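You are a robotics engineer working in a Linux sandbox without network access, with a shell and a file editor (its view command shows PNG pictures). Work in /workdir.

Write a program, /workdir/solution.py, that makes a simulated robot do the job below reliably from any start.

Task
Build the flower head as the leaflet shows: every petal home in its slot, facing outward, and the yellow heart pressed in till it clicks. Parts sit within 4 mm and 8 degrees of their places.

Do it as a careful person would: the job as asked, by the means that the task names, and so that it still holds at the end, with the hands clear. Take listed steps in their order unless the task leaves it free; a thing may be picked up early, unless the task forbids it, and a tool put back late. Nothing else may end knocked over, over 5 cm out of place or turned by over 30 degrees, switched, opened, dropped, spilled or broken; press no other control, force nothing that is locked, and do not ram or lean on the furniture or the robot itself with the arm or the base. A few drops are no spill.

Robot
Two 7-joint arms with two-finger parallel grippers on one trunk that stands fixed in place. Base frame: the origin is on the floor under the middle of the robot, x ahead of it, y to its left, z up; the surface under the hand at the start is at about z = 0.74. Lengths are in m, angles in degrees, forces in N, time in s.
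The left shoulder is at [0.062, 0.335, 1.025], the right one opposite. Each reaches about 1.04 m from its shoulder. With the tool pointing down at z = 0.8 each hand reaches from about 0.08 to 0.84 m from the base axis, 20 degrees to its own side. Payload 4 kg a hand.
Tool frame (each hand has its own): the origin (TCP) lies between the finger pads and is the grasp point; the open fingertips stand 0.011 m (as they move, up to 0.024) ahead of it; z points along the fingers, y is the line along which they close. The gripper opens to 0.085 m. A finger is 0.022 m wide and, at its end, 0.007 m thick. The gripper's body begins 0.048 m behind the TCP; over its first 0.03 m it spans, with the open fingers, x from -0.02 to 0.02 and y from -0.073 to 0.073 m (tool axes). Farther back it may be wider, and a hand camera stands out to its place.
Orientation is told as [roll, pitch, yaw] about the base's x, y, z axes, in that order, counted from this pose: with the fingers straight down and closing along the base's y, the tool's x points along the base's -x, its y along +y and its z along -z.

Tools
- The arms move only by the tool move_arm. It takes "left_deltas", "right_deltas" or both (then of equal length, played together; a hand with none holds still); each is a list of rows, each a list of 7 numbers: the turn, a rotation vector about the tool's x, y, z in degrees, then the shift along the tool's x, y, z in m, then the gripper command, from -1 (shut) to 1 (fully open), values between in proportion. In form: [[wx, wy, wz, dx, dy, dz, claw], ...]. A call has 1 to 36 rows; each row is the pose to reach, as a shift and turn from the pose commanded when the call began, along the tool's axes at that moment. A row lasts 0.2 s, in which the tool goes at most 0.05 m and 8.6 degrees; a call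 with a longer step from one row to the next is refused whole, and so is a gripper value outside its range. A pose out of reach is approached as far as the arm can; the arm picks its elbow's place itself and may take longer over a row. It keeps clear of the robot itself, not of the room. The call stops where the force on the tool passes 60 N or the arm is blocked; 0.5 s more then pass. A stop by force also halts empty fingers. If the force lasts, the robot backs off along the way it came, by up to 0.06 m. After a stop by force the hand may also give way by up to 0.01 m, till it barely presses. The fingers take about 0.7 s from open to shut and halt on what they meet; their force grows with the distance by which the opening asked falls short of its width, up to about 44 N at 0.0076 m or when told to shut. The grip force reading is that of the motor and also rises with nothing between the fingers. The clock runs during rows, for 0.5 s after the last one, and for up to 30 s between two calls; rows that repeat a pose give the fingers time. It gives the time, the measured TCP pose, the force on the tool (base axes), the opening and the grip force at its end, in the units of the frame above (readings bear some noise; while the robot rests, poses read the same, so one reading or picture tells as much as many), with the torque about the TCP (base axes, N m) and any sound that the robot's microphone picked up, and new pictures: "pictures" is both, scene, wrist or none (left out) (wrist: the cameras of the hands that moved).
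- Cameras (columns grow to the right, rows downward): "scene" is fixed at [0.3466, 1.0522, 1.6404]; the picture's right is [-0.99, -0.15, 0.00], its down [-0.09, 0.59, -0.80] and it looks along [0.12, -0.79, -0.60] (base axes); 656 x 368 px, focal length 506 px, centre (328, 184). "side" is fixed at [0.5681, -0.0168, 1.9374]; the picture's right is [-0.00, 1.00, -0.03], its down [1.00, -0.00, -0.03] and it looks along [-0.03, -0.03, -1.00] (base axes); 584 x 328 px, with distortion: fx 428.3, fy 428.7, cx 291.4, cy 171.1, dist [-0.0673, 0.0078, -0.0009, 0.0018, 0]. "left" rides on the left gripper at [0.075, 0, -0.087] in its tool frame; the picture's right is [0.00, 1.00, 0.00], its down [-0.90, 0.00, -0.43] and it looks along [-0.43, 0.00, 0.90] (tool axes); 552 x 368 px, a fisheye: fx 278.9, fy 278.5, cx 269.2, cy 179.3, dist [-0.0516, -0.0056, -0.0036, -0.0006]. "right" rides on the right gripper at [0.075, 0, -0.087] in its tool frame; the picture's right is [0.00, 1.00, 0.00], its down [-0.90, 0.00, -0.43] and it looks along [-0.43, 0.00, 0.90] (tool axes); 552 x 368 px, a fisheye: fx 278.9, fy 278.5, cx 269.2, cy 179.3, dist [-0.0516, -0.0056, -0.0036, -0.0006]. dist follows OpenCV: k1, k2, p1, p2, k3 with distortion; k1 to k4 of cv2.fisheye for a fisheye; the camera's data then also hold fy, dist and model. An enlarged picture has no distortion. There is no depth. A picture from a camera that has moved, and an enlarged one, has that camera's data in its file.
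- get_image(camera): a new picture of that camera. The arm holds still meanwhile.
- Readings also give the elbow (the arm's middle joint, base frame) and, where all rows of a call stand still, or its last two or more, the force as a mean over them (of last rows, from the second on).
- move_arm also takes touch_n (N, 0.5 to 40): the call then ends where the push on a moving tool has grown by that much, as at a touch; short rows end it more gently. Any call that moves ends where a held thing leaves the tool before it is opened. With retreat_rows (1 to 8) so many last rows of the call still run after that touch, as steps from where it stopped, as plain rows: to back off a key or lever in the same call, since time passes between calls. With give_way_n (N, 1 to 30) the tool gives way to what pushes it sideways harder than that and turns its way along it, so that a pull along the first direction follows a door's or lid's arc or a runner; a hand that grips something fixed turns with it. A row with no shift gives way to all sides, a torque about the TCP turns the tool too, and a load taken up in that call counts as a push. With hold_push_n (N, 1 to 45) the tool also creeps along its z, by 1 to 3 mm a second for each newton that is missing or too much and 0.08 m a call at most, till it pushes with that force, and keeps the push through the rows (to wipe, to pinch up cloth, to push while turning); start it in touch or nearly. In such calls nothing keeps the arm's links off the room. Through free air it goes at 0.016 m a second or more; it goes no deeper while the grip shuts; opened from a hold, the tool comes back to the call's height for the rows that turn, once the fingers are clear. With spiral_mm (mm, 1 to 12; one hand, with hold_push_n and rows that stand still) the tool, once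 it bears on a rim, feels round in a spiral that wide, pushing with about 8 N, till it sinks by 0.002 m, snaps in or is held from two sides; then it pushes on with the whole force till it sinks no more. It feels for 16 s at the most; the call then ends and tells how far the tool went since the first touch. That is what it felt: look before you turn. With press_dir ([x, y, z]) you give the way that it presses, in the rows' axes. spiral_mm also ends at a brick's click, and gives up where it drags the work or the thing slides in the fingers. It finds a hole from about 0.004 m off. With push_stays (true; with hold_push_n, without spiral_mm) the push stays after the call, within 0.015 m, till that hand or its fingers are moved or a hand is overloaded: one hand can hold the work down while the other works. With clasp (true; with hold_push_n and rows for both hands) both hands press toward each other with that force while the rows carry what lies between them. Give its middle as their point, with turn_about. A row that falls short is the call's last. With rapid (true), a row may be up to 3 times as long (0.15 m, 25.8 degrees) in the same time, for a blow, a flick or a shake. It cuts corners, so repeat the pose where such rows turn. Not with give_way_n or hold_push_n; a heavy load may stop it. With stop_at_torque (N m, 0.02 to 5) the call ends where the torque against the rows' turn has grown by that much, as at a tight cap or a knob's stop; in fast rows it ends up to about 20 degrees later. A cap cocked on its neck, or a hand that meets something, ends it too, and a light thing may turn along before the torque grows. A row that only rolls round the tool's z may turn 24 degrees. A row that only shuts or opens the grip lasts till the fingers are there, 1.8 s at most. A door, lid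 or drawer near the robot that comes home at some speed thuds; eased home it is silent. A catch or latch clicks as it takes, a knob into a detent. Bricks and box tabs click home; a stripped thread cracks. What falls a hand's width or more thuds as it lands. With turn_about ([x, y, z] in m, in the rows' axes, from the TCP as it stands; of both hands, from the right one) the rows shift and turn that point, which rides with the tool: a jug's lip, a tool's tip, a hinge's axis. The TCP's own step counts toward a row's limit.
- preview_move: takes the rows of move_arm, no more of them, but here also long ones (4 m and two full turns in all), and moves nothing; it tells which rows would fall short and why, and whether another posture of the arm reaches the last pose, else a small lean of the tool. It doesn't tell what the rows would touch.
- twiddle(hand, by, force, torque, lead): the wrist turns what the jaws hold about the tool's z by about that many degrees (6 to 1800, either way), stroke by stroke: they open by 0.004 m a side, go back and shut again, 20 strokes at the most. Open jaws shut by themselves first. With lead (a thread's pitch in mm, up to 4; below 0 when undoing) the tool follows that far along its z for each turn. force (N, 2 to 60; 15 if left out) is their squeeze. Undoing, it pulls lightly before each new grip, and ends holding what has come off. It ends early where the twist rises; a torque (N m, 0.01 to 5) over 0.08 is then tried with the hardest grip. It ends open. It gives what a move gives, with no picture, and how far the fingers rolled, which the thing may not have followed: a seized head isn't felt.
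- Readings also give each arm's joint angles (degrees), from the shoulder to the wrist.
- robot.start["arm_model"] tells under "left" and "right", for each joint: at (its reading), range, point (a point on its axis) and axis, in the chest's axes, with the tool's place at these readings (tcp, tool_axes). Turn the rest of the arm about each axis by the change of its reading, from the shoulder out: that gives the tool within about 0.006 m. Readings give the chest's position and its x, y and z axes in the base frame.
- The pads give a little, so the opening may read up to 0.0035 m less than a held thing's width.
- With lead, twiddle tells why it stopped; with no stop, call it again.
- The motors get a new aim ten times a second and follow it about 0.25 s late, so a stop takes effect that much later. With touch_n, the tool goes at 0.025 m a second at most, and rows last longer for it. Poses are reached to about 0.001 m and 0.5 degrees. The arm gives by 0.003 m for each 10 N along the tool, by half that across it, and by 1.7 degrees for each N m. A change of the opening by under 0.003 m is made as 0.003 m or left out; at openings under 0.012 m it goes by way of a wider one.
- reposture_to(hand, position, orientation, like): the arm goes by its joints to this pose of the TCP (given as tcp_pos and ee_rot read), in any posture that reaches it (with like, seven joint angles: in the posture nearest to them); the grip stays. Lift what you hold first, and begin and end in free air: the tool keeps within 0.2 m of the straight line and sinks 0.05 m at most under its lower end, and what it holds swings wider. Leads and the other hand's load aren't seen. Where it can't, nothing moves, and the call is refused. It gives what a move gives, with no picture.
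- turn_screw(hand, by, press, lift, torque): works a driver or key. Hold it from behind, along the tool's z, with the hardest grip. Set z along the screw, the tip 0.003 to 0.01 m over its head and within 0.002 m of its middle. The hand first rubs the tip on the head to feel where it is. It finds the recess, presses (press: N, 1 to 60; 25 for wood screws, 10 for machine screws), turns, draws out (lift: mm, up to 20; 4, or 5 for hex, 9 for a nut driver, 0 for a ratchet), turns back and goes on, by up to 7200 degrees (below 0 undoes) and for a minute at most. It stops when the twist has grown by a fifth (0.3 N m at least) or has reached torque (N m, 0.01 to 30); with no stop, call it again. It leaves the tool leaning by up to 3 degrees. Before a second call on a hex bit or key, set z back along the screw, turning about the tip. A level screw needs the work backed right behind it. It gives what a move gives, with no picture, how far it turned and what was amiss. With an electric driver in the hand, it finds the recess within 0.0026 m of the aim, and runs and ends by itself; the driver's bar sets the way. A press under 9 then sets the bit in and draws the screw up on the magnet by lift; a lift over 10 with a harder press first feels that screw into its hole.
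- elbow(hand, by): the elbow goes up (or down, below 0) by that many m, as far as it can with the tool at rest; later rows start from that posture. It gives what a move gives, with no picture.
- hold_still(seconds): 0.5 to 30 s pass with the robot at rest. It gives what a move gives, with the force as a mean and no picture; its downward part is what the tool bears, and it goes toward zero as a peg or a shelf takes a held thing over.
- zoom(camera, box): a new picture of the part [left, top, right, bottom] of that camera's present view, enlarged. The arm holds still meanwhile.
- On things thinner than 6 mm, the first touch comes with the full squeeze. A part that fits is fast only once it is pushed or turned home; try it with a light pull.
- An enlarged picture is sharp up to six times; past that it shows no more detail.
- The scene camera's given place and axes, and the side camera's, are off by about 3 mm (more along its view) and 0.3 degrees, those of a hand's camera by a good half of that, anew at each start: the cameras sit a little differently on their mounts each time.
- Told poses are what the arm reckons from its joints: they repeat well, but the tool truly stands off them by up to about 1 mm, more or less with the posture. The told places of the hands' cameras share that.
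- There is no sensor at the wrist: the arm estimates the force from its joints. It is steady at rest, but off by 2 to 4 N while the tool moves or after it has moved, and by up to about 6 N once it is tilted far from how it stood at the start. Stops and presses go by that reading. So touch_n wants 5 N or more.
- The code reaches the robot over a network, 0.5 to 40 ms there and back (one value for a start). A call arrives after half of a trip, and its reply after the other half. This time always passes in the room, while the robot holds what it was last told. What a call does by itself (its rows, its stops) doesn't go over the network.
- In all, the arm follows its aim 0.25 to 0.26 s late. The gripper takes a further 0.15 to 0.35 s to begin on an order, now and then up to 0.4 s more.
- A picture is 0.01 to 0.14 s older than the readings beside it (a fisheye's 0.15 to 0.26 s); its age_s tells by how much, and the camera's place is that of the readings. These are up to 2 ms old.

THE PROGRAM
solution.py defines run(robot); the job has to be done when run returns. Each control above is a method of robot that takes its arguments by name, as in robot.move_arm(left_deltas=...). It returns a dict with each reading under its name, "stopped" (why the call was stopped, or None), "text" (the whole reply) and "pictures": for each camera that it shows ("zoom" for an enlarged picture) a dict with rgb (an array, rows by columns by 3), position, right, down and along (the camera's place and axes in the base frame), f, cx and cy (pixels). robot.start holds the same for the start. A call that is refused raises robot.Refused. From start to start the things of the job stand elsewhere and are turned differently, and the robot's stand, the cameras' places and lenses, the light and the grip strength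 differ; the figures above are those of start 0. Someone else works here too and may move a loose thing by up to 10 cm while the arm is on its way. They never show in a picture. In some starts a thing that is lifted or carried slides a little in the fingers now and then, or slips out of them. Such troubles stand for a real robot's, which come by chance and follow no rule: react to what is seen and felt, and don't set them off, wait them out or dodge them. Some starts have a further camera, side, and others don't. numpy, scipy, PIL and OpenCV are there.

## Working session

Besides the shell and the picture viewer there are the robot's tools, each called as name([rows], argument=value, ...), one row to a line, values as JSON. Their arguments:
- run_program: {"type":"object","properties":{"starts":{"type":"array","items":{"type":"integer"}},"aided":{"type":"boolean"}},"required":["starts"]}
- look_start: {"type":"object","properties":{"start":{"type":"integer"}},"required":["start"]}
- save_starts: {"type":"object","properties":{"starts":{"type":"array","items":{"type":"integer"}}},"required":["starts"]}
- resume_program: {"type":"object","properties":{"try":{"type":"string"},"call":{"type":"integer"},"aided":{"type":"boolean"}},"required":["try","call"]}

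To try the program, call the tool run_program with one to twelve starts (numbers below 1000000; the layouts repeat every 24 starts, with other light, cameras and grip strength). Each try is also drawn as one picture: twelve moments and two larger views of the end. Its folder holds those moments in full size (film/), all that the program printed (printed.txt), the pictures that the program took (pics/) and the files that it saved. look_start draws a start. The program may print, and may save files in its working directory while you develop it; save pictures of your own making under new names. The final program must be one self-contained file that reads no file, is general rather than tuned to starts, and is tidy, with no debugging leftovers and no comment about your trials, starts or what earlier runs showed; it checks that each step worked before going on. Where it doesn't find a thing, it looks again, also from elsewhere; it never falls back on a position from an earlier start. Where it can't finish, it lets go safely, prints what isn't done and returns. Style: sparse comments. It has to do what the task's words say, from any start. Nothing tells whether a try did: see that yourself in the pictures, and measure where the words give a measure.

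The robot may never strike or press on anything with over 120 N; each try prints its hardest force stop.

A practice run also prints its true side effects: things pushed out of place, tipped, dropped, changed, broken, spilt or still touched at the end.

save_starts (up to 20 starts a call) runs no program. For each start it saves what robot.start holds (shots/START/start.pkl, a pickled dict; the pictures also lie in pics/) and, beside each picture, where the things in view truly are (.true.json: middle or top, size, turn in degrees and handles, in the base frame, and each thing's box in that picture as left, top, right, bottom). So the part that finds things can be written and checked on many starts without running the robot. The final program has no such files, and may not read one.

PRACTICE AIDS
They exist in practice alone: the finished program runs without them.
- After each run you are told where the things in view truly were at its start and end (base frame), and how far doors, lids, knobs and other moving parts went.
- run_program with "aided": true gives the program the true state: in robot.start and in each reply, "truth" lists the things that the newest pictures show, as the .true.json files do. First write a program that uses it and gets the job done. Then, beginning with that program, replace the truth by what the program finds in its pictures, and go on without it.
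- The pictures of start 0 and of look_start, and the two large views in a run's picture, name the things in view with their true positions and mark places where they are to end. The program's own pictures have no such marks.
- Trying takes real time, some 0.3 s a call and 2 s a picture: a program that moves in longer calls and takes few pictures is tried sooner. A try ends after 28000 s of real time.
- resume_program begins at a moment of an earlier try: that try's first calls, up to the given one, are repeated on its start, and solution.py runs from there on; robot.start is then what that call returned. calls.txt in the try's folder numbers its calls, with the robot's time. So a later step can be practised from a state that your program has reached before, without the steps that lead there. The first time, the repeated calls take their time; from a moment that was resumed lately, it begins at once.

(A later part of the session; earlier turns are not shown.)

```bash
cd /workdir; cat src/g_job.py
```

```text
# ---------------------------------------------------------------- the job

OUTLOOKS = ((-0.10, 0.08, 35), (0.03, 0.12, 38), (0.06, 0.36, 32), (-0.04, 0.48, 28),
            (-0.17, 0.42, 30), (-0.17, 0.22, 32))  # from the board's middle, and the lean
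ENTRY, SHOW_HEIGHTS = 0.021, (0.13, 0.105, HOVER)
SLIDES = ((0, 0), (6, 2), (3, 12), (3, -12))  # of a held part: mm down, degrees about the pads
TOUCH_N, PRESS_N, CLICK_N = 7, 14, (17, 25, 34)
HOME_MM, HOME_DEGREES = 3, 6.5


class Stuck(Exception):
    """There is no way left to go on."""


class Job(Rig):
    def __init__(self, robot):
        super().__init__(robot)
        self.surveys = self.setbacks = self.doubts = self.tries = self.misses = 0
        self.stale, self.calibrated, self.direct = True, False, True
        self.checked, self.failures = 0, []

    def planner(self, bold=False):
        return Planner(self.world, self.arms, self.failures, bold)

    def nearest_arm(self):
        return min(self.arms, key=lambda arm: norm(arm.tool[:3, 3] - self.world.hub.middle))

    def pictures(self, arm, poses, points=None, patient=True):
        """Views from those of the poses that the hand can get to."""
        views = []
        for pose in poses:
            with suppress(Setback):
                self.travel(arm, pose, patient=patient, opening=OPEN)
                views.append(self.look(arm, points))
        return views

    def close_ups(self, arm, thing, count=3):
        """Views of a thing from different sides."""
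        spread = 0.08 if thing.kind == HUB else 0.05
        points = np.concatenate([thing.cloud + spread * way for way in (*np.eye(3), *-np.eye(3))])
        views = []
        for hand, bearing in product((arm, self.partner(arm)), (0, 90, 180, 135, 45, -60)):
            if len(views) < count:
                pose = facing(thing.middle, (bearing + 9 * self.setbacks) * hand.side, 58, 0.32, 22)
                views += self.pictures(hand, [pose], points)
        return views

    def survey_views(self):
        """Pictures from over the whole table, from a little elsewhere each time."""
        views, n = [], self.surveys
        self.surveys += 1
        if not n:
            views = [self.view(arm, arm.lens) for arm in self.arms]
        board = find_board(views) if views else self.world.board
        middle = (np.mean(AREA_X), 0) if board is None else board[:2, 3]
        for arm in self.arms:
            self.park(self.partner(arm))
            views += self.pictures(arm, [
                upright(middle[0] + x + 0.02 * np.sin(2 * n),
                        middle[1] + (y + 0.04 * np.sin(3 * n)) * arm.side, 1.06, lean,
                        20 * np.sin(1.3 * n)) for x, y, lean in OUTLOOKS])
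        return views

    def calibrate(self, views):
        """Finds from the hub how each hand's camera sits on its mount."""
        hub = self.world.hub
        for arm in self.arms[::-1]:
            own = [view for view in views if view.mount is arm.mount and view.sees(hub.middle)]
            poses = [facing(hub.middle, 165 * arm.side, 76, 0.27, 12, spin * arm.side)
                     for spin in (75, 170, 265)]
            own += self.pictures(arm, poses, hub.cloud)
            self.world.fit_hub(own, mount=arm.mount)
        self.calibrated = True

    def survey(self):
        world, views = self.world, self.survey_views()
        if world.hub is None:
            world.board = find_board(views)
        if world.board is None:
            raise Setback("the board isn't in sight")
        if world.leaflet is None:
            world.leaflet = find_leaflet(views, world.board)
        world.hide_leaflet(views)
        if not (world.hub and world.fit_hub(best_views(views, world.hub.middle))
                or world.find_hub(views)):
            raise Setback("the hub isn't in sight")
        if not self.calibrated:
            self.calibrate(views)
        self.follow_up(world.find_parts(views))
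        world.find_clutter(views)
        self.stale = bool(world.missing()) and self.surveys == 1

    def follow_up(self, unexplained):
        """Takes a closer look at a few places where a missing part may lie."""
        visited = []
        for place, kinds in unexplained:
            kinds = [kind for kind in kinds if kind in self.world.missing()]
            known = [*visited, *(part.middle for part in self.world.loose)]
            if kinds and len(visited) < 3 and all(norm(place - other) > 0.03 for other in known):
                visited.append(place)
                arm = min(self.arms, key=lambda each: norm(each.shoulder - place))
                self.look_for(arm, Thing(kinds[0], shift(*place - SHAPES[kinds[0]].middle)), kinds)

    def look_for(self, arm, guess, kinds):
        """Lists the loose part that close-ups show about there; None if they show none."""
        world, views = self.world, self.close_ups(arm, guess)
        world.hide_leaflet(views)
        found = world.identify(views, guess.middle, kinds, world.things)
        if found:
            world.loose.append(found)
        return found

    def fetch(self, kind):
        plan = self.planner().next_plan(kind)
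        if plan is None and self.doubts > 1:
            plan = self.planner(bold=True).next_plan(kind)
        if plan is None:
            self.doubts += 1
            if self.doubts > 4:
                raise Stuck(f"no {NAMES[kind]} that can be taken is in sight")
            raise Setback(f"no {NAMES[kind]} to take")
        self.failures.append(plan)
        way_in = self.approach(plan)
        if plan.push is not None:
            return self.push(plan)
        self.pick(plan, way_in)
        self.failures.pop()
        self.direct, self.tries, self.doubts = plan.direct, 0, 0

    def approach(self, plan):
        """Brings the hand close to the part and measures its pose anew from there."""
        arm, part, grip, world = plan.arm, plan.part, plan.grip, self.world
        way_in = [moved(plan.tool, step) for step in plan.way_in]
        cloud = self.planner().cloud(None)
        roomy = min(gaps(pose, OPEN, cloud)[0] for pose in way_in) > 0.006
        self.travel(arm, way_in[0], plan.tool, moved(plan.tool, plan.way_out[2]),
                    opening=OPEN if roomy else max(0.06, plan.opening))
        self.glide(arm, *way_in[1:], rest=1)
        seen = replace(part)
        score = world.fit_part(seen, [self.look(arm, part.cloud)], world.others(part),
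                               (6, 4, 3, 2, 1, 1), (4, 4, 1, 3, 3, 4))
        if score > 0.45 and norm(seen.middle - part.middle) < 0.009:
            part.pose = seen.pose
        elif self.planner().setbacks(arm, part, grip) < 5:
            self.glide(arm, *way_in[1::-1])
            raise Setback(f"the {NAMES[part.kind]} isn't where it was")
        return way_in

    def push(self, plan):
        arm, tool = plan.arm, plan.tool
        self.world.attempts["pushes"] += 1
        self.stale = True
        self.fingers(arm, 0)
        self.trim(arm, backed(tool, 0.04))
        self.move(arm, tool, step=0.005, touch_n=TOUCH_N)
        self.move(arm, moved(arm.aim, plan.push), step=0.004, touch_n=TOUCH_N)
        clear = moved(arm.aim, -0.004 * unit(plan.push))
        away = backed(clear, LOOK_BACK)
        self.glide(arm, clear, away, at_least(away, CARRY_Z), step=0.02)

    def pick(self, plan, way_in):
        arm, part, grip, tool = plan.arm, plan.part, plan.grip, plan.tool
        self.fingers(arm, plan.opening)
        self.trim(arm, backed(tool, 0.04))
        touched = self.move(arm, tool, step=0.005, touch_n=TOUCH_N + 2)
        if not touched or apart(arm.tool, tool)[0] < 4 * MM:
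            self.fingers(arm, grip.width - 2 * MM if part.sunk and grip.skew else 0)
        slack = HOLDS[grip.hold][1]
        if not -slack < (arm.width - grip.width) / MM < slack + grip.skew / 10:
            self.fingers(arm, plan.opening)
            self.move(arm, *way_in[::-1])
            raise Setback(f"the {NAMES[part.kind]} wasn't gripped")
        self.world.loose.remove(part)
        arm.held, arm.grip = part, grip.fixed(grip.settled @ plan.offset)
        part.sunk, start = False, arm.aim
        self.move(arm, moved(start, plan.way_out[0]), step=0.006)
        arm.opening = 0
        self.glide(arm, *(moved(start, step) for step in plan.way_out[1:]), step=0.02)

    def posts(self, arm, goal):
        """Places from which the other hand sees what this one holds, best those from its side."""
        watcher, part = self.partner(arm), arm.held
        target = np.r_[self.world.hub.middle[:2], round(part.pose[2, 3], 2)]
        lowered = arm.body(arm.nearest(goal, arm.joints))
        found = []
        for elevation, bearing in product((12, 26), (100, 135, 65)):
            post = facing(target, bearing * watcher.side, elevation, 0.35, 36)
            joints = watcher.reach(post)[1]
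            if joints is not None and ball_gap(watcher.body(joints), lowered) > 0.025:
                sight = unit(part.pose[:3, 3] - (post @ CAMERA)[:3, 3])
                end_on = abs(sight @ part.pose[:3, 0]) * (part.kind < HEART)
                moves = apart(post, watcher.aim)[0] > 0.02
                found.append((end_on ** 2 + elevation / 25 + 0.3 * moves, post))
        posts = [post for _, post in sorted(found, key=lambda entry: entry[0])]
        first = self.misses % 3
        return posts[first:] + posts[:first]

    def watch(self, arm, goal):
        """A view by the other hand of the held part and the hub under it."""
        watcher = self.partner(arm)
        points = np.r_[arm.held.cloud + 0.01 * UP, self.world.hub.middle + circle(0.06, 0)]
        for post in self.posts(arm, goal):
            if apart(post, watcher.aim)[0] < 0.02 and watcher.opening == OPEN:
                return self.look(watcher, points)
            for view in self.pictures(watcher, [post], points, patient=False):
                return view
        return None

    def register(self, view, part):
        """Brings the other hand's view in line with the hub; tells how far it may be off (mm)."""
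        pose, match = self.world.match_hub([view], [part], (2, 2, 2, 0.05, 0.05, 0.3), (3, 2, 1, 1),
                                           slop=0.01)
        if match.support < 0.6 or match.count < 25:
            return 1.5
        view.told = moved(view.told, self.world.hub.pose[:3, 3] - pose[:3, 3])
        return 0.4

    def look_down(self, arm, index):
        """A view of the held part and the hub, whose place it corrects; None if that has gone."""
        part, world = arm.held, self.world
        part.pose = arm.tool @ inv(arm.grip.settled)
        around = [apply(world.seat_pose(*slot), circle(0.035, 0, 8))
                  for slot in ((part.kind, index), (HEART, 0))]
        view = self.look(arm, np.concatenate([part.cloud, *around]))
        return view if world.fit_hub([view], [part]) else None

    def find_hub_again(self, arm):
        """Looks about for the hub without putting the held part down."""
        world, watcher = self.world, self.partner(arm)
        views = [self.look(arm), *self.pictures(watcher, [
            facing(world.hub.middle, bearing * watcher.side, 42, 0.42, 25)
            for bearing in (135, 100, 65)], patient=False)]
        world.hide_leaflet(views)
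        for view in views:
            view.clear &= 1 - grow(view.draw(arm.held), 2)
        before = world.hub.pose
        if not (world.fit_hub(views) or world.find_hub(views)):
            raise Setback("the hub isn't in sight")
        distance, angle = apart(before, world.hub.pose)
        if distance > 5 * MM or angle > 4:
            raise Setback("the hub has been moved")

    def inspect(self, arm, index, goal):
        """Measures the hub's place and how the part sits in the fingers; False if it can't."""
        part, own = arm.held, self.look_down(arm, index)
        if own is None:
            self.find_hub_again(arm)
            own = self.look(arm, part.cloud)
        side = self.watch(arm, goal)
        views, slop = ([own, side], (0.3, self.register(side, part))) if side else ([own], 0.3)
        best, best_support = None, 0.65 - 0.05 * self.misses
        leeway = (5, 2, 5, 12, 15, 12) if part.kind == HEART else (5, 0.3, 5, 0.7, 15, 0.7)
        for slide, pitch in SLIDES:
            seen = replace(part, held=True, pose=raised(part.pose, -slide * MM) @ turn("y", pitch))
            match = fit(seen, views, self.world.things, leeway, (8, 6, 4, 3, 2, 1, 1),
                        arm.tool[:3, :3], slop)
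            if match.support > best_support and match.count > 20:
                best, best_support = seen, match.support + 0.03
            if best_support > 0.93:
                break
        if best:
            arm.grip = arm.grip.fixed(inv(best.pose) @ arm.tool)
        return best is not None or self.misses > 5

    def seat_tool(self, arm, index, spin):
        return self.world.seat_pose(arm.held.kind, index) @ turn("z", spin) @ arm.grip.settled

    def choose_seat(self, arm):
        _, index, spin = self.planner().best_seat(arm, arm.held, arm.grip, np.zeros(1))
        return None if index is None else (index, spin)

    def deliver(self, arm):
        world, kind = self.world, arm.held.kind
        self.tries += 1
        if self.tries > 9 or self.misses > 12:
            raise Stuck(f"a {NAMES[kind]} won't go in")
        choice = self.direct and self.tries < 5 and self.choose_seat(arm)
        if not choice:
            return self.lay_down(arm)
        slot = kind, choice[0]
        world.attempts[slot] += 1
        if not self.try_seat(arm, *choice):
            self.misses += 1
            return None
        world.seated[slot] = world.seated_part(*slot)
        self.let_go(arm)
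        view = self.look(arm, np.r_[world.seated[slot].cloud, world.hub.middle + circle(0.04, 0)])
        self.confirm(arm, [slot], [view])
        self.setbacks = self.misses = 0

    def try_seat(self, arm, index, spin):
        tool = self.seat_tool(arm, index, spin)
        height = next((h for h in SHOW_HEIGHTS if arm.reach(raised(tool, h), tool)[0] < 5), HOVER)
        self.travel(arm, raised(tool, height), tool)
        if not self.inspect(arm, index, tool):
            self.direct = self.tries < 2
            return False
        tool, planner = self.seat_tool(arm, index, spin), self.planner()
        if planner.placing_costs(arm, arm.grip, tool @ inv(arm.grip.settled),
                                 planner.cloud(None))[0] == np.inf:
            return False
        self.glide(arm, raised(tool, height - 0.02), raised(tool, ENTRY), step=0.025, rest=1)
        near = self.look_down(arm, index)
        if (near or self.misses) and self.insert(arm, index, spin):
            return True
        self.glide(arm, raised(arm.aim, 0.02), raised(arm.aim, 0.05), step=0.01)
        return False

    def insert(self, arm, index, spin):
        """Feels the tang into its slot and pushes it home; False where it doesn't go."""
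        tool = self.seat_tool(arm, index, spin)

        def height():
            return arm.tool[2, 3] - tool[2, 3]

        self.clicked = False
        self.trim(arm, raised(tool, ENTRY - 0.002))
        self.move(arm, raised(tool, 0.005), step=0.002, touch_n=TOUCH_N)
        if height() > 0.011 and self.misses > 2:
            self.move(arm, arm.aim, rest=2, hold_push_n=9, spiral_mm=3,
                      press_dir=(-tool[2, :3]).tolist())
        if height() > 0.011:
            return False
        if arm.held.kind == HEART:
            self.press_till_click(arm)
            return True
        self.press(arm, PRESS_N)
        return abs(height()) < 0.0035

    def press(self, arm, force):
        self.move(arm, raised(arm.aim, -0.008 - force * 0.8 * MM), step=0.002, touch_n=force)

    def press_till_click(self, arm):
        for force in CLICK_N:
            if not self.clicked:
                self.press(arm, force)

    def press_from_above(self):
        """Pushes on the heart's top with shut fingers."""
        self.world.attempts["presses"] += 1
        self.checked = HEART
        arm, (x, y, z) = self.nearest_arm(), self.world.seated[HEART, 0].cloud.T
        tool = upright(x.mean(), y.mean(), z.max() + FINGERTIP + 0.012)
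        self.travel(arm, raised(tool, 0.03), tool)
        self.fingers(arm, 0)
        self.move(arm, raised(tool, -0.015), step=0.003, touch_n=TOUCH_N)
        self.press_till_click(arm)
        self.glide(arm, raised(tool, 0.05), step=0.02)

    def is_home(self, slot, views):
        world, thing = self.world, self.world.seated[slot]
        seen, play = replace(thing), 1 if thing.kind == HEART else 5
        score = world.fit_part(seen, views, world.others(thing), (4, 3, 2, 1),
                               (3, 3, 3, play, play, 4))
        distance, angle = apart(seen.pose, thing.pose)
        return (score > 0.35 and distance < HOME_MM * MM
                and (angle < HOME_DEGREES or thing.kind == HEART))

    def confirm(self, arm, slots, views):
        """Checks that these seats are filled, with a closer look where that is in doubt."""
        world = self.world
        world.fit_hub(views)
        for slot in slots:
            if not self.is_home(slot, views):
                closer = self.close_ups(arm, world.seated[slot])
                if not (world.fit_hub(closer) or self.is_home(slot, closer)):
                    world.find_hub(closer)
                if not self.is_home(slot, closer):
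                    del world.seated[slot]
                    self.checked = min(self.checked, slot[0])
                    raise Setback(f"a {NAMES[slot[0]]} isn't home")

    def check_rings(self, count):
        """Looks the flower over once a ring is full."""
        arm = self.nearest_arm()
        self.confirm(arm, list(self.world.seated), self.close_ups(arm, self.world.hub))
        self.checked = count

    def let_go(self, arm):
        arm.held = None
        self.fingers(arm, max(arm.grip.release, arm.width + 3.5 * MM))
        away = backed(arm.aim, 0.03)
        self.glide(arm, away, raised(away, 0.06), step=0.015)
        self.fingers(arm, OPEN)

    def lay_down(self, arm):
        part, world = arm.held, self.world
        _, pose, rest = self.planner().best_spot(arm, part, arm.grip, np.zeros(1))
        if pose is None:
            raise Setback(f"no room to lay the {NAMES[part.kind]} down")
        tool = pose @ arm.grip.settled
        world.attempts[area(rest)] += 1
        self.travel(arm, raised(tool, HOVER), tool)
        world.attempts[area(rest)] -= 1
        self.glide(arm, raised(tool, 0.02), step=0.02)
        self.move(arm, tool, step=0.003, touch_n=TOUCH_N)
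        self.let_go(arm)
        part.pose = rest
        found = self.look_for(arm, part, [part.kind])
        if found is None:
            raise Setback(f"the {NAMES[part.kind]} isn't where it was laid")
        found.cleared = True

    def step(self):
        """Does the next thing that is due; False once the flower is whole."""
        holder = next((arm for arm in self.arms if arm.held), None)
        due = next((kind for kind in range(len(RINGS)) if self.world.free_seats(kind)), len(RINGS))
        if holder:
            self.deliver(holder)
        elif self.stale:
            self.survey()
        elif self.checked < due:
            self.check_rings(due)
        elif due < len(RINGS):
            self.fetch(due)
        elif not self.clicked and self.world.attempts["presses"] < 2:
            self.press_from_above()
        else:
            return False
        return True

    def work(self):
        for _ in range(200):
            try:
                if not self.step():
                    return
            except (Setback, self.robot.Refused, ValueError) as setback:
                print(f"Setback: {setback}.")
                self.setbacks += 1
                self.stale |= not isinstance(setback, NoWay) or self.setbacks % 3 == 0
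                if self.setbacks > 10:
                    raise Stuck("too many setbacks in a row") from setback
        raise Stuck("too many steps")

    def withdraw(self):
        """Puts down what is still held and takes the hands out of the way."""
        for arm in self.arms:
            with suppress(Setback, self.robot.Refused):
                if arm.held:
                    self.lay_down(arm)
            with suppress(Setback, self.robot.Refused):
                if arm.held:
                    self.move(arm, raised(arm.aim, BOARD_Z - arm.aim[2, 3]), step=0.005, touch_n=5)
                    self.let_go(arm)
        for arm in self.arms * 2:
            with suppress(Setback, self.robot.Refused):
                self.park(arm)


def run(robot):
    job = Job(robot)
    try:
        job.work()
        print("The flower head is built." if job.clicked else
              "All parts are in, but the heart wasn't heard to click.")
    except Exception as reason:
        missing = {NAMES[kind]: len(job.world.free_seats(kind)) for kind in range(len(RINGS))}
        print(f"Not finished: {reason}. Seats still empty: {missing}.")
    finally:
        job.withdraw()
```

```bash
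cd /workdir; cat src/e_plans.py
```

```text
# ---------------------------------------------------------------- planning

HOVER, LOOK_BACK, CARRY_Z = 0.08, 0.055, 0.885
EASY_COST, GOOD_COST = 4, 7
APPROACH = [np.array([0, 0, -back]) for back in (0, 0.008, 0.018, 0.03, 0.045)]
HOLDS = {  # width, its slack, half sizes of the face, depth of the grip (all mm), cost
    "block": (12.8, 3, (2, 9), 0, 0), "head": (42, 4, (0, 10), 6, 0),
    "tang": (5.5, 2.5, (4, 8), 0, 3), "blade": (3.5, 2.7, (6, 8), 6, 4), "tip": (0,)}
SKEWS = (((0, 0),), ((4, 0), (-4, 0), (8, 0), (-8, 0)),  # roll and twist of the tool, in tiers
         ((15, 0), (-15, 0), (28, 0), (-28, 0), (0, 20), (0, -20)))
RELEASES = ((0, 0), (-15, 0), (-30, 0), (20, 0), (-45, 0), (40, 0), (60, 0),  # pitch and roll
            (15, 45), (15, -45), (25, 80), (25, -80))


@dataclass(eq=False)
class Grip:
    """A direction from which to take a part, with the shifts of the tool that suit it."""
    hold: str
    lean: float
    skew: float
    taken: np.ndarray  # the tool in the part's frame before the fingers shut
    settled: np.ndarray  # and once they have squared the part up
    offsets: np.ndarray
    costs: np.ndarray

    @property
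    def width(self):
        return HOLDS[self.hold][0] * MM

    @property
    def release(self):
        return round(self.width + {"block": 0.0042, "blade": 0.02}.get(self.hold, 0.007), 4)

    def fixed(self, settled):
        return replace(self, settled=settled, offsets=np.zeros((1, 3)), costs=np.zeros(1))


@cache
def hold_frame(kind, hold):
    """The middle between the faces that the pads take; y runs across them."""
    if hold == "blade":
        inner, tip = table_of(BLADE_RIBS[kind])[-2:]
        x, _, z = tip - inner
        return shift(*tip) @ turn("YZ", np.degrees(np.arctan2(x, z)), 90) @ shift(z=-0.012)
    height, quarter = {"block": (10, 0), "head": (32, 0), "tang": (-6, 90)}[hold]
    return shift(z=height * MM) @ turn("z", quarter)


def grip_frame(kind, hold, lean, spin, flip, roll, twist):
    return (hold_frame(kind, hold) @ turn("ZY", spin, -lean) @ DOWN @ turn("XZ", roll, twist + flip)
            @ shift(z=HOLDS[hold][3] * MM - FINGERTIP))


@cache
def make_grip(kind, hold, lean, spin, flip, roll, twist):
    width, _, (half_x, half_z), _, cost = HOLDS[hold]
    taken = grip_frame(kind, hold, lean, spin, flip, roll, twist)
    settled = grip_frame(kind, hold, lean, spin, flip, 0, 0)
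    offsets = grid(np.arange(-9, 9.1, 1.5), [0], np.arange(-3, 7.6, 1.5)).reshape(-1, 3) * MM
    face = grid(np.linspace(-half_x, half_x, 3), [0], np.linspace(-half_z, half_z, 10))
    face = apply(hold_frame(kind, hold), face.reshape(-1, 3) * MM)
    cloud = SHAPES[kind].cloud if kind == HEART else np.r_[SHAPES[kind].cloud, SHAPES[kind].neck]
    x, y = cloud[:, 0] / MM, np.abs(cloud[:, 1]) / MM
    untouched = cloud[{"block": (x > 3.2) & (y > 5.5), "head": y < 0, "tang": x > 3.2,
                       "blade": norm(cloud - face.mean(0), axis=1) > 0.022}[hold]]
    local = apply(inv(settled), face) - offsets[:, None]
    inside = np.minimum(0.011 - np.abs(local[..., 0]), FINGERTIP - local[..., 2])
    cover = np.clip(inside / (2.5 * MM), 0, 1).mean(1)
    room = np.minimum(gaps(settled, width * MM, untouched, offsets),
                      swept_gaps(taken, (width + 12) * MM, untouched, offsets, APPROACH))
    skew = abs(roll) + abs(twist)
    costs = (cost + skew / 6 + 0.5 * tightness(room, 0) + 6 * np.maximum(0, 0.62 - cover)
             + np.abs(offsets[:, 0]) * 20 * (1 + 5 * (hold in ("head", "blade"))))
    good = np.isfinite(costs) & (cover > (0.9 if hold == "blade" else 0.28))
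    return Grip(hold, lean, skew, taken, settled, offsets[good], costs[good])


def grips_for(part, direct, skews):
    """The grips open to a part as it lies; direct ones also let it be seated at once."""
    erect = part.kind == HEART and abs(part.pose[2, 2]) > 0.9
    holds = ["head" if part.kind == HEART else "block"]
    if not (direct or part.sunk or part.kind == HEART):
        holds += ["tang"] + ["blade"] * (skews is SKEWS[0])
    leans = range(-10, 51, 10) if direct else range(-180, 180, 15)
    spins = range(0, 360, 30) if erect else [0]
    flips = [0] if direct or erect else [0, 180]
    for *key, skew in product(holds, leans, spins, flips, skews):
        if tilt(part.pose @ grip_frame(part.kind, *key, *skew)) < 66:
            grip = make_grip(part.kind, *key, *skew)
            if len(grip.offsets):
                yield grip


@dataclass
class Taking:
    arm: Arm
    part: Thing
    grip: Grip
    opening: float
    costs: np.ndarray  # for each of the grip's offsets
    way_in: list  # shifts along the base's axes, from the hover down to the place to look from
    way_out: list
    direct: bool = True
    push: np.ndarray = None  # the fingers' way, where they only push the part

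    @property
    def cost(self):
        return self.costs.min()

    @property
    def offset(self):
        return shift(*self.grip.offsets[self.costs.argmin()])

    @property
    def tool(self):
        return self.part.pose @ self.grip.taken @ self.offset


def area(pose):
    return "area", *np.round(pose[:2, 3] / 0.06)


def contacts(tree, points):
    """The share of the points that touch the tree's."""
    return np.isfinite(tree.query(points, distance_upper_bound=0.0025)[0]).mean(-1)


def cheapest(*takings):
    return min((t for t in takings if t and t.cost < np.inf), key=lambda t: t.cost, default=None)


class Planner:
    """Chooses hand, grip and destination in a given world."""

    def __init__(self, world, arms, failures=(), bold=False):
        self.world, self.arms, self.failures, self.bold = world, arms, failures, bold
        self.fixed = world.fixed_cloud()
        self.flower = np.concatenate([t.cloud for t in (world.hub, *world.seated.values())])
        self.spots = {}

    def cloud(self, without):
        loose = [] if self.bold else [t.cloud for t in self.world.loose if t is not without]
        return np.concatenate([self.fixed, self.flower, *loose])

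    def later(self, part):
        """The planner for the time when only one seat is left for that part."""
        world = copy(self.world)
        world.loose = [t for t in world.loose if t.kind > part.kind]
        world.seated = {(kind, index): world.seated_part(kind, index)
                        for kind in range(part.kind + 1) for index in range(RINGS[kind][0])}
        del world.seated[part.kind, (self.world.free_seats(part.kind) or [0])[0]]
        return Planner(world, self.arms)

    def takings(self, part, grips):
        cloud = self.cloud(part)
        cloud = cloud[norm(cloud - part.middle, axis=1) < 0.55]
        neighbours = [t.cloud for t in self.world.loose
                      if t is not part and norm(t.middle - part.middle) < 0.2]
        trees = cKDTree(self.flower), cKDTree(np.concatenate([np.zeros((1, 3)), *neighbours]))
        body = (part.cloud[part.shape.cloud[:, 2] > 0] if part.sunk else part.cloud)[::2]
        for grip in grips:
            tool = part.pose @ grip.taken
            back, free = -tool[:3, 2], UP * (0.022 if part.sunk else 0.008)
            for detour in (0, 0.06, 0.12):
                corner = back * max(LOOK_BACK, detour)
                way_in = [corner + UP * max(0, CARRY_Z - tool[2, 3] - corner[2]), corner,
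                          back * LOOK_BACK]
                corner = free + back * detour
                way_out = [free, corner, corner + UP * max(0.02, CARRY_Z - tool[2, 3] - corner[2])]
                costs = {arm: arm.reach(moved(tool, way_in[0]), tool, moved(tool, way_out[2]),
                                        care=PLANNING)[0] for arm in self.arms}
                if min(costs.values()) == np.inf:
                    break
                inward, outward = (np.linspace(way[:-1], way[1:], 6).reshape(-1, 3)
                                   for way in (np.array(way_in), np.array(way_out)))
                if (gaps(tool, 0.06, cloud, inward @ tool[:3, :3]).min() < 0.006
                        or gaps(tool, grip.width, cloud, outward @ tool[:3, :3]).min() < 0.002):
                    continue
                caught, covered = (contacts(tree, body + outward[:, None]).max() for tree in trees)
                if caught <= 1.5 * contacts(trees[0], body):
                    opening, fit_costs = self.opening(grip, tool, cloud)
                    for arm, cost in costs.items():
                        cost += 2.5 * (covered > 0) + self.setbacks(arm, part, grip)
                        total = fit_costs + cost
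                        if total.min() < np.inf:
                            yield Taking(arm, part, grip, opening, total, way_in, way_out)
                    break

    def setbacks(self, arm, part, grip):
        return sum(1 + (failed.arm is arm) + (failed.grip is grip)
                   for failed in self.failures if failed.grip.hold == grip.hold
                   and norm(failed.part.middle - part.middle) < 0.03)

    def opening(self, grip, tool, cloud):
        """The opening with which to come in, and the cost for each of the grip's offsets."""
        shut = np.minimum(floor_gaps(self.world, tool, grip.width, grip.offsets),
                          gaps(tool, grip.width, cloud, grip.offsets))
        choices = []
        askew = grip.skew > 10 or grip.hold == "blade"
        for spare, cost in [(0.024, 0)] if askew else ((0.016, 0), (0.008, 0.7)):
            width = grip.width + spare
            room = np.minimum.reduce([shut, swept_gaps(tool, width, cloud, grip.offsets, APPROACH),
                                      floor_gaps(self.world, tool, width, grip.offsets)])
            choices.append((width, tightness(room) + grip.costs + cost + (tilt(tool) / 55) ** 2))
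        return min(choices, key=lambda choice: choice[1].min())

    def placing_costs(self, arm, grip, pose, cloud):
        """The cost of lowering the part to that pose, letting go and backing off."""
        tool = pose @ grip.settled
        cost, _ = arm.reach(raised(tool, HOVER), tool, raised(backed(tool, 0.03), 0.06),
                            care=RUNNING if arm.held else PLANNING)
        if cost == np.inf or tilt(tool) > (75 if arm.held else 66):
            return np.full(len(grip.offsets), np.inf)
        rises = np.outer((0.012, 0.03, 0.055, HOVER), tool[2, :3])
        room = np.minimum.reduce([
            swept_gaps(tool, grip.width, cloud, grip.offsets, rises),
            swept_gaps(tool, grip.release, cloud, grip.offsets, APPROACH[:4]),
            floor_gaps(self.world, tool, grip.release, grip.offsets)])
        return cost + tightness(room, -MM if arm.held else MM) + (tilt(tool) / 35) ** 2

    def best_seat(self, arm, part, grip, costs):
        """Costs over the offsets, and the index and spin, of the seat that suits the grip best."""
        cloud, best = self.cloud(part), (np.full(len(costs), np.inf), None, None)
        cloud = cloud[(norm(cloud - self.world.hub.middle, axis=1) < 0.5) & (cloud[:, 2] > 0.8)]
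        spins = range(0, 360, 24) if part.kind == HEART else [0]
        options = []
        for index, spin in product(self.world.free_seats(part.kind), spins):
            pose = self.world.seat_pose(part.kind, index) @ turn("z", spin)
            tried = self.world.attempts[part.kind, index] / 2
            options.append((arm.reach(pose @ grip.settled)[0] + tried, tried, index, spin, pose))
        for cost, tried, index, spin, pose in sorted(options, key=lambda option: option[0])[:4]:
            if cost < np.inf:
                total = costs + tried + self.placing_costs(arm, grip, pose, cloud)
                if total.min() < best[0].min():
                    best = total, index, spin
        return best

    def direct_plan(self, part, tiers=2):
        def bound(taking):
            return taking.cost + (taking.grip.lean / 35) ** 2

        best = None
        for skews in SKEWS[:tiers]:
            for taking in sorted(self.takings(part, grips_for(part, True, skews)), key=bound):
                if best and bound(taking) > best.cost - 0.2:
                    break
                taking.costs = self.best_seat(taking.arm, part, taking.grip, taking.costs)[0]
                best = cheapest(best, taking)
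            if best and best.cost < EASY_COST:
                break
        return best

    def free_spots(self, part):
        """Places on the board where the part can lie, best those from which it can be seated."""
        if part in self.spots:
            return self.spots[part]
        world, shape = self.world, part.shape
        rest = shift(z=BOARD_Z) @ resting(part.kind, turn("y", LYING_PITCH[part.kind]))
        body = thin(apply(rest, shape.cloud) * [1, 1, 0], 0.008)
        handle = apply(rest, [[0, 0, 0.03 if part.kind == HEART else 0.008]]) * [1, 1, 0]
        others = [t.cloud for t in world.loose if t is not part]
        flat = cKDTree(thin(np.concatenate([self.fixed, *others]) * [1, 1, 0], 3 * MM))
        places = apply(world.board, grid(*(np.arange(0.03 - half, half - 0.02, 0.015)
                                           for half in BOARD_HALF), [0]).reshape(-1, 3))[:, :2]
        places = places[norm(places - world.hub.pose[:2, 3], axis=1) > 0.165]
        options = np.c_[np.repeat(places, 12, 0), np.tile(np.arange(12) * 30, len(places))]
        room = flat.query(placed(options, handle))[0][:, 0] - 0.014
        options, room = options[room > 0.006], room[room > 0.006]
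        room = np.minimum(room, flat.query(placed(options, body))[0].min(1))
        wrists = placed(options, np.array([[0.16, 0, 0]]))[:, 0]
        spans = np.min([norm((wrists - arm.shoulder)[:, :2], axis=1) for arm in self.arms], 0)
        from_hub = norm(placed(options, handle)[:, 0, :2] - world.hub.pose[:2, 3], axis=1)
        merit = (np.minimum(room, 0.016) * 120 - np.abs(spans - 0.42) * 5
                 - np.maximum(0, 0.2 - from_hub) * 30 + 3 * np.minimum(0, room - 0.003) / MM)
        later, found = self.later(part), []
        for _ in range(30):
            if sum(cost < 10 for cost, _ in found) >= 7 or not len(merit) or merit.max() < -8:
                break
            x, y, bearing = options[merit.argmax()]
            pose = shift(x, y) @ turn("z", bearing) @ rest
            plan = later.direct_plan(Thing(part.kind, pose), 1)
            found.append(((plan.cost if plan else 12) - merit.max() + 2, pose))
            merit[(norm(options[:, :2] - [x, y], axis=1) < 0.06)
                  & (np.cos(np.radians(options[:, 2] - bearing)) > 0.6)] = -np.inf
        self.spots[part] = sorted(found, key=lambda spot: spot[0])[:12]
        return self.spots[part]

    def best_spot(self, arm, part, grip, costs):
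        """Costs over the offsets, the pose to let go in and the pose in which it will lie."""
        cloud, best = self.cloud(part), (np.full(len(costs), np.inf), None, None)
        for (pitch, roll), (spot_cost, rest) in product(RELEASES, self.free_spots(part)):
            extra = spot_cost + abs(pitch) / 15 + abs(roll) / 20 + self.world.attempts[area(rest)]
            if costs.min() + extra >= best[0].min() or LYING_PITCH[part.kind] + pitch < 10:
                continue
            pivot = shift(*(part.shape.middle if pitch > 0 else (0, 0, -0.015)))
            pose = rest @ pivot @ turn("YZ", pitch, roll) @ inv(pivot)
            drop = BOARD_Z + MM - apply(pose, part.shape.cloud)[:, 2].min()
            floor = floor_gaps(self.world, pose @ grip.settled, grip.release, grip.offsets)
            pose = raised(pose, np.clip(4 * MM - floor[costs.argmin()], drop, drop + 0.015))
            total = costs + extra + self.placing_costs(arm, grip, pose, cloud)
            if total.min() < best[0].min():
                best = total, pose, rest
        return best

    def staging_plan(self, part):
        best = None
        for skews in SKEWS[:3 - part.sunk]:
            takings = sorted(self.takings(part, grips_for(part, False, skews)),
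                             key=lambda taking: taking.cost)
            for n, taking in enumerate(takings[:60]):
                if best and (n > 3 and best.cost < 10 or taking.cost > best.cost - 2):
                    break
                taking.costs = self.best_spot(taking.arm, part, taking.grip, taking.costs)[0]
                taking.direct = False
                best = cheapest(best, taking)
            if best and best.cost < 2 * GOOD_COST:
                break
        return best

    def shifts(self, part, cloud):
        """Shifts that are open to a lying part, each with a cost that is low if it can be taken."""
        world, body, ways = self.world, thin(part.cloud, 4 * MM), []
        trees = cKDTree(cloud), cKDTree(self.flower)
        handy = world.hub.middle[:2] + [[0, 0.27], [0, -0.27]]
        for way in np.r_[circle(0.02, 0, 12), circle(0.05, 0, 12)]:
            swept = body + np.linspace(0, way, 8)[:, None]
            rubs, pushes = (contacts(tree, swept) for tree in trees)
            off_board = world.off_board(swept).max(1)
            if pushes.max() <= pushes[0] and off_board[-1] < max(off_board[0], 0) + 0.005:
                distance = norm((part.middle + way)[:2] - handy, axis=1).min()
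                ways.append((200 * rubs[1:].mean() + 100 * distance, way))
        alone = Planner(world, self.arms, bold=True)
        for cost, way in sorted(ways, key=lambda entry: entry[0])[:10]:
            there = replace(part, pose=moved(part.pose, way))
            taking = cheapest(*alone.takings(there, grips_for(there, False, SKEWS[0])))
            yield cost + (taking.cost if taking else 20), way

    def stances(self, part, way):
        """Places for the shut fingertips behind the part, as grips."""
        outward, bearing = (np.degrees(np.arctan2(y, x))
                            for x, y, _ in (part.middle - self.world.hub.middle, way))
        for share, lean, spin in product((0.6, 0, 1), (0, 25, 50), (0, 180)):
            spot = apply(part.pose, share * part.shape.middle)
            tool = (shift(*spot) @ turn("ZYZ", outward, lean, bearing - outward + spin) @ DOWN
                    @ shift(z=-FINGERTIP))
            backs = np.outer(np.arange(-0.02, 0.09, 0.002), -unit(way)) @ tool[:3, :3]
            tool = raised(tool, 3 * MM - floor_gaps(self.world, tool, 0, backs).min())
            clear = swept_gaps(tool, 0, part.cloud, backs[10:], APPROACH) > 4 * MM
            if clear.any() and not clear[0]:
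                taken = inv(part.pose) @ tool @ shift(*backs[10 + clear.argmax()])
                costs = np.array([abs(share - 0.6) * 8])
                yield Grip("tip", 0, 0, taken, taken, np.zeros((1, 3)), costs)

    def pushing_plan(self, part):
        """Pushes a part that no grip suits to a better place."""
        if part.sunk or self.world.attempts["pushes"] > 8:
            return None
        cloud, plans = self.cloud(part), []
        for cost, way in self.shifts(part, cloud):
            push = way + 0.006 * unit(way)
            for taking in self.takings(part, self.stances(part, way)):
                tool = taking.tool
                if (gaps(tool, 0, cloud, np.linspace(0, push, 8) @ tool[:3, :3]).min() > 2 * MM
                        and taking.arm.reach(tool, raised(moved(tool, push), 0.03))[0] < np.inf):
                    plans.append(replace(taking, costs=taking.costs + cost, push=push))
        return cheapest(*plans)

    def clearing_plan(self):
        """Moves a later part away from where the flower's spread would shut it in."""
        for part in self.world.loose:
            reach = norm(part.cloud[:, :2] - self.world.hub.pose[:2, 3], axis=1).min()
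            if part.kind > LARGE and not part.cleared and reach < 0.19:
                plan = self.later(part).direct_plan(part)
                part.cleared = bool(plan) and plan.cost < GOOD_COST
                plan = not part.cleared and (self.staging_plan(part) or self.pushing_plan(part))
                if plan:
                    return plan
        return None

    def next_plan(self, kind):
        if kind == LARGE and (plan := self.clearing_plan()):
            return plan
        parts = sorted((t for t in self.world.loose if t.kind == kind), key=lambda t: t.sunk)
        best = None
        for part in parts:
            best = cheapest(best, self.direct_plan(part))
            if best and best.cost < EASY_COST:
                break
        if best and best.cost < GOOD_COST:
            return best
        return (cheapest(best, *map(self.staging_plan, parts))
                or cheapest(*map(self.pushing_plan, parts)))
```

```bash
cd /workdir; cat src/f_rig.py src/d_arms.py
```

```text
# ---------------------------------------------------------------- moving and looking

TRAVEL_LEVELS = (0.93, 1.0, 1.06, 1.12)


class Setback(Exception):
    """A step didn't go as planned, so the table has to be looked at anew."""


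class NoWay(Setback):
    """A hand can't get where it should; nothing on the table has changed."""


def upright(x, y, z, lean=0, bearing=0):
    """A tool pose with the camera on the far side and the fingers leaning forward."""
    return shift(x, y, z) @ turn("ZYZ", bearing, -lean, 180) @ DOWN


def at_least(tool, level):
    return raised(tool, max(0, level - tool[2, 3]))


def routes(arm, goal, then):
    """Lists of poses with postures: straight up, across by the joints, to above the goal."""
    home = np.array([0.4, 0.27 * arm.side, 0])
    for pull, level in product((0, 0.3, 1), TRAVEL_LEVELS):
        heights = (*np.arange(level, 0.88, -0.02), 0)
        ups = ((pose := at_least(arm.aim, z), arm.nearest(pose, arm.joints)) for z in heights)
        overs = ((pose := at_least(goal, z), arm.reach(pose, goal, *then)[1]) for z in heights)
        route = [next((stop for stop in stops if stop[1] is not None), None)
                 for stops in (ups, overs)]
        route[0] = route[0] or (arm.aim, arm.joints)
        if route[1] is None:
            return
        for n, (pose, joints) in enumerate(route[:] if pull else (), 1):
            via = at_least(moved(pose, (home - pose[:3, 3]) * [pull, pull, 0]), level + 0.03)
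            route.insert(n, (via, arm.nearest(via, joints)))
        yield [stop for stop in route if stop[1] is not None]


class Rig:
    """The robot's moves and pictures, with the state of its arms kept up to date."""

    def __init__(self, robot):
        self.robot, self.world = robot, World()
        self.arms = [Arm(name, robot.start) for name in ("left", "right")]
        self.clicked = False

    def partner(self, arm):
        return self.arms[arm is self.arms[0]]

    def read(self, arm, reply, aim):
        self.clicked |= any(sound in str(reply.get("heard")) for sound in ("snap", "click"))
        for each in self.arms:
            each.read(reply)
        arm.aim = arm.tool if reply["stopped"] else aim
        if arm.held and arm.opening == 0 and arm.width < 0.3 * arm.grip.width:
            arm.held = None
            raise Setback("a part slipped out of the fingers")
        return reply["stopped"]

    def move(self, arm, *goals, step=0.04, rest=0, **options):
        """Goes straight from goal to goal; tells why it was stopped, if it was."""
        poses = []
        for start, goal in zip((arm.aim, *goals), goals):
            delta = difference(start, goal)
            count = int(max(norm(delta[:3]) / step, np.degrees(norm(delta[3:])) / 7) + 1)
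            poses += [moved(start, *np.split(delta * (n + 1) / count, 2)) for n in range(count)]
        poses += poses[-1:] * rest
        for first in range(0, len(poses), 24):
            chunk = poses[first:first + 24]
            deltas = [difference(np.eye(4), inv(arm.aim) @ pose) for pose in chunk]
            rows = [[*np.degrees(d[3:]).tolist(), *d[:3].tolist(), 2 * arm.opening / OPEN - 1]
                    for d in deltas]
            reply = self.robot.move_arm(**{f"{arm.name}_deltas": rows}, **options)
            if self.read(arm, reply, chunk[-1]):
                return reply["stopped"]
        return None

    def glide(self, arm, *goals, **options):
        """A move through free air, which has to arrive."""
        stopped = self.move(arm, *goals, **options)
        distance, angle = apart(arm.tool, goals[-1])
        if stopped or distance > 6 * MM or angle > 4:
            raise Setback(f"the {arm.name} hand didn't arrive: {stopped or 'out of reach'}")

    def fingers(self, arm, opening):
        """Opens or shuts the fingers, and waits till they are there or bear on something."""
        arm.opening = float(opening)
        for _ in range(3):
            self.move(arm, arm.aim)
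            if abs(arm.width - opening) < 1.5 * MM or (arm.width > opening and arm.squeeze > 10):
                return

    def trim(self, arm, goal):
        """A short move that also takes out what the arm has fallen short of its aim."""
        arm.aim = arm.tool
        self.glide(arm, goal, step=0.01)

    def view(self, arm, picture):
        partner = self.partner(arm)
        links = partner.forward(partner.joints)[1][:-len(HAND_BALLS), :3]
        return View(picture, arm.mount, [(a.tool, round(a.width, 3)) for a in self.arms], links)

    def look(self, arm, points=None):
        """A picture from that hand's camera, enlarged round the points if any are given."""
        if points is None:
            picture = self.robot.get_image(camera=arm.name)["pictures"][arm.name]
        else:
            axes = dict(zip(("right", "down", "along", "position"), (arm.tool @ CAMERA)[:3].T))
            lens = View({**arm.lens, **axes}, arm.mount)
            pixels, limits = lens.project(points), np.array(lens.size[::-1])
            size = np.clip(np.ptp(pixels, axis=0).max() + 24, 92, limits.min())
            corner = np.clip((pixels.min(0) + pixels.max(0) - size) / 2, 0, limits - size)
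            box = np.r_[corner, corner + size].tolist()
            picture = self.robot.zoom(camera=arm.name, box=box)["pictures"]["zoom"]
        return self.view(arm, picture)

    def obstacles(self):
        clouds = [self.world.fixed_cloud(), *(thing.cloud for thing in self.world.things)]
        return cKDTree(thin(np.concatenate(clouds), 0.008))

    def travel(self, arm, goal, *then, patient=True, opening=None):
        """Brings the tool to the goal in a posture that also suits the poses after it."""
        partner, obstacles = self.partner(arm), self.obstacles()
        for attempt in range(1 + patient):
            if attempt:
                self.park(partner)
            avoid = partner.body(partner.joints)
            for route in routes(arm, goal, then):
                postures = np.array([joints for _, joints in route])
                ahead = [arm.nearest(pose, postures[-1]) for pose in (goal, *then)]
                postures = np.r_[postures, ahead[:1]]
                way = np.array([arm.body(q) for a, b in zip(postures, postures[1:])
                                for q in np.linspace(a, b, int(np.abs(b - a).max() / 4) + 2)])
                room = obstacles.query(way[..., :3])[0] - way[..., 3]
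                needed = np.clip(room[[0, -1 if then else 0]].min(0) - 0.003, -0.01, 0.012)
                if ball_gap(np.concatenate([*way, *map(arm.body, ahead)]), avoid) < 0.025:
                    if patient and not attempt:
                        break
                elif (room > needed).all() and self.follow(arm, route):
                    if opening and not arm.held and opening != arm.opening:
                        self.fingers(arm, opening)
                    return self.glide(arm, goal, rest=1)
        raise NoWay(f"no way for the {arm.name} hand")

    def follow(self, arm, route):
        if apart(route[0][0], arm.aim)[0] > 5 * MM:
            self.glide(arm, route[0][0])
        return all(self.swing(arm, pose, joints) for pose, joints in route[1:])

    def swing(self, arm, pose, joints, splits=3):
        """Goes to that posture by the joints, in shorter legs where the whole is refused."""
        angles = Rotation.from_matrix((pose @ DOWN)[:3, :3]).as_euler("xyz", degrees=True)
        try:
            reply = self.robot.reposture_to(hand=arm.name, position=pose[:3, 3].tolist(),
                                            orientation=angles.tolist(), like=joints.tolist())
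        except self.robot.Refused:
            halfway = (arm.joints + joints) / 2
            return (splits > 0 and self.swing(arm, arm.forward(halfway)[0], halfway, splits - 1)
                    and self.swing(arm, pose, joints, splits - 1))
        if self.read(arm, reply, pose):
            raise Setback(f"the {arm.name} hand was stopped: {reply['stopped']}")
        return True

    def park(self, arm):
        place = upright(0.25, 0.56 * arm.side, 1.08, 0, 40 * arm.side)
        if apart(arm.aim, place)[0] > 0.01:
            self.travel(arm, place, patient=False)


# ---------------------------------------------------------------- arms

UPPER_ARM, FOREARM, HAND = 0.4208, 0.3143, 0.3095
JOINT_LOW = np.array([-175, -126, -175, 2, -175, -117, -175.0])
JOINT_HIGH = np.array([175, 126, 175, 145, 175, 117, 175.0])
DOWN = turn("y", 180)
CAMERA = shift(0.075, 0, -0.087) @ turn("YZ", -25.42, 90)
PLANNING, RUNNING = 1.2, 0.5  # how much margin is asked of a posture
OPEN, FINGERTIP = 0.085, 0.0235
HAND_BALLS = np.array([[0, 0, -0.015, 0.05], [0, 0, -0.07, 0.075], [0.08, 0, -0.1, 0.03],
                       [0.012, 0, -0.15, 0.07], [0, 0, -0.21, 0.05], [0, 0, -0.26, 0.05]])
POSTS = np.array([[x, y, z, 0.05]
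                  for x, y, top in ((0.06, 0.33, 1), (0.06, -0.33, 1), (-0.03, 0, 2))
                  for z in np.arange(0.72, top, 0.05)])


def zyz(axes):
    return np.degrees(np.c_[np.arctan2(axes[:, 1, 2], axes[:, 0, 2]),
                            np.arccos(np.clip(axes[:, 2, 2], -1, 1)),
                            np.arctan2(axes[:, 2, 1], -axes[:, 2, 0])])


def ball_gap(a, b):
    return (norm(a[:, None, :3] - b[:, :3], axis=2) - a[:, 3:] - b[:, 3]).min()


class Arm:
    """Kinematics and present state of one arm."""

    def __init__(self, name, start):
        self.name, self.side = name, 1 if name == "left" else -1
        self.shoulder = np.array([0.06, 0.33 * self.side, 1.025])
        self.signs = np.array([-self.side, 1, self.side, 1, self.side, 1, self.side])
        self.lens, self.mount = start["pictures"][name], np.eye(4)
        self.read(start)
        self.aim, self.opening = self.tool, OPEN
        self.held = self.grip = None

    def read(self, reply):
        keys = "tcp_pos", "ee_rot", "joint angles", "grip_width", "gripper_force"
        position, angles, joints, self.width, self.squeeze = (
            reply[f"{self.name}_{key}"] for key in keys)
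        self.tool = shift(*position) @ turn("xyz", *angles) @ DOWN
        self.joints = np.array(joints)

    def forward(self, joints):
        """The tool's pose, and balls (x, y, z, radius) round the links and the hand."""
        angles = joints * self.signs
        upper = turn("ZYZ", *angles[:3])
        fore = upper @ turn("y", angles[3])
        tool = fore @ turn("ZYZ", *angles[4:6], angles[6] + 180)
        elbow = self.shoulder + UPPER_ARM * upper[:3, 2]
        wrist = elbow + FOREARM * fore[:3, 2]
        tool[:3, 3] = wrist + HAND * tool[:3, 2]
        links = np.r_[np.linspace(self.shoulder, elbow, 8)[3:-1], np.linspace(elbow, wrist, 7)]
        return tool, np.r_[np.c_[links, np.full(len(links), 0.058)],
                           np.c_[apply(tool, HAND_BALLS[:, :3]), HAND_BALLS[:, 3]]]

    def postures(self, tool, care):
        """Joint angles all round the elbow's circle, each with a cost; None out of reach."""
        wrist = tool[:3, 3] - HAND * tool[:3, 2]
        span = norm(wrist - self.shoulder)
        if not 0.26 < span < UPPER_ARM + FOREARM - 0.012 * care:
            return None
        axis = (wrist - self.shoulder) / span
        along = (span ** 2 + UPPER_ARM ** 2 - FOREARM ** 2) / (2 * span)
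        up = unit(UP - axis * axis[2])
        swivel = np.radians(np.arange(-70, 71, 7))[:, None]
        upper = along * axis + np.sqrt(UPPER_ARM ** 2 - along ** 2) * (
            np.cos(swivel) * up + np.sin(swivel) * np.cross(up, axis))
        upper, fore = upper / UPPER_ARM, (span * axis - upper) / FOREARM
        hinge = unit(np.cross(upper, fore))
        first = zyz(np.stack([np.cross(hinge, upper), hinge, upper], 2))
        last = zyz(np.stack([np.cross(hinge, fore), hinge, fore], 1) @ tool[:3, :3] * [-1, -1, 1])
        bend = np.degrees(np.arccos((upper * fore).sum(1)))
        joints = np.concatenate([np.c_[shoulder, bend, last]
                                 for shoulder in (first, first * [1, -1, 1] + [180, 0, 180])])
        joints = (joints * self.signs + 180) % 360 - 180
        margin = np.minimum(joints - JOINT_LOW, JOINT_HIGH - joints)
        cost = ((np.maximum(0, 22 - margin) ** 2).sum(1) / 150 + np.tile(swivel[:, 0], 2) ** 2 / 2
                + np.maximum(0, 18 - np.abs(joints[:, [1, 5]])).sum(1) / 12
                + (np.abs(joints[:, [0, 2, 4]] / 130) ** 4).sum(1) + 0.3 * (joints[:, 1] < 0)
                + np.maximum(0, span - 0.7) * 40)
        return joints, np.where(margin.min(1) < 6 * care, np.inf, cost)

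    def nearest(self, tool, joints):
        """The posture for that pose that lies nearest to those joint angles."""
        options = self.postures(tool, RUNNING)
        if options is None or options[1].min() == np.inf:
            return None
        return options[0][np.argmin(options[1] + np.abs(options[0] - joints).max(1) / 10)]

    def body(self, joints):
        """Balls round the arm and what it holds."""
        tool, balls = self.forward(joints)
        if self.held is None:
            return balls
        middle = apply(tool @ inv(self.grip.settled), self.held.shape.middle)
        return np.r_[balls, [[*middle, 0.055]]]

    def reach(self, *tools, care=RUNNING):
        """Cost and joint angles of the posture at the first pose that serves all the poses."""
        options = [self.postures(tool, care) for tool in tools]
        if any(option is None for option in options):
            return np.inf, None
        joints = options[0][0]
        costs = np.max([np.where(np.abs(q - joints).max(1) < 50 + 10 / care, c, np.inf)
                        for q, c in options], 0)
        costs += 4 * max(0, -self.side * tools[0][1, 3] - 0.12)
        for best in np.argsort(costs + np.abs(joints - self.joints)[:, :6].max(1) / 300)[:5:2]:
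            if costs[best] < np.inf and all(
                    ball_gap(self.forward(q[best])[1], POSTS) > 0.015 + 0.02 * care
                    for q, _ in options):
                return costs[best], joints[best]
        return np.inf, None


def gaps(tool, opening, cloud, offsets=np.zeros((1, 3)), enough=0.008):
    """The room between gripper and points, for each shift of the tool along its own axes."""
    centres, halves, axes = gripper_boxes(opening)
    low, high = offsets.min(0), offsets.max(0)
    local = (cloud - tool[:3, 3]) @ tool[:3, :3]
    local = local[((local > low - [0.06, 0.095, 0.36] - enough)
                   & (local < high + [0.105, 0.095, 0.025] + enough)).all(1)]
    room = np.full(len(offsets), enough)
    for centre, half, frame in zip(centres, halves, axes) if len(local) else ():
        points, shifts = (local - centre) @ frame, offsets @ frame
        points = points[((points > shifts.min(0) - half - enough)
                         & (points < shifts.max(0) + half + enough)).all(1)]
        if len(points):
            outside = np.maximum.reduce([np.abs(points[:, k] - shifts[:, k:k + 1]) - half[k]
                                         for k in range(3)])
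            room = np.minimum(room, outside.min(1))
    return room


def swept_gaps(tool, opening, cloud, offsets, way):
    """The least room along a way of further shifts."""
    return np.min([gaps(tool, opening, cloud, offsets + step) for step in way], 0)


def floor_gaps(world, tool, opening, offsets):
    corners = box_points(opening, 2).reshape(-1, 3)
    points = apply(tool, corners + offsets[:, None])
    return (points[..., 2] - world.floor(points)).min(1)


def tightness(room, least=1 * MM):
    lack = np.maximum(0, least + 3.5 * MM - room)
    return np.where(room < least, np.inf, (lack / (2.5 * MM)) ** 2)


def tilt(tool):
    return np.degrees(np.arccos(np.clip(-tool[2, 2], -1, 1)))


def raised(tool, height):
    return moved(tool, height * UP)


def backed(tool, distance):
    return tool @ shift(z=-distance)


def facing(target, bearing, elevation, distance, off_axis, spin=0):
    """The tool pose whose camera sees the target from there, off_axis degrees below its axis."""
    line = shift(*target) @ turn("ZYZ", bearing, 90 - elevation, spin) @ shift(z=distance)
    return line @ turn("y", -off_axis) @ DOWN @ turn("z", 180) @ shift(*-CAMERA[:3, 3])
```

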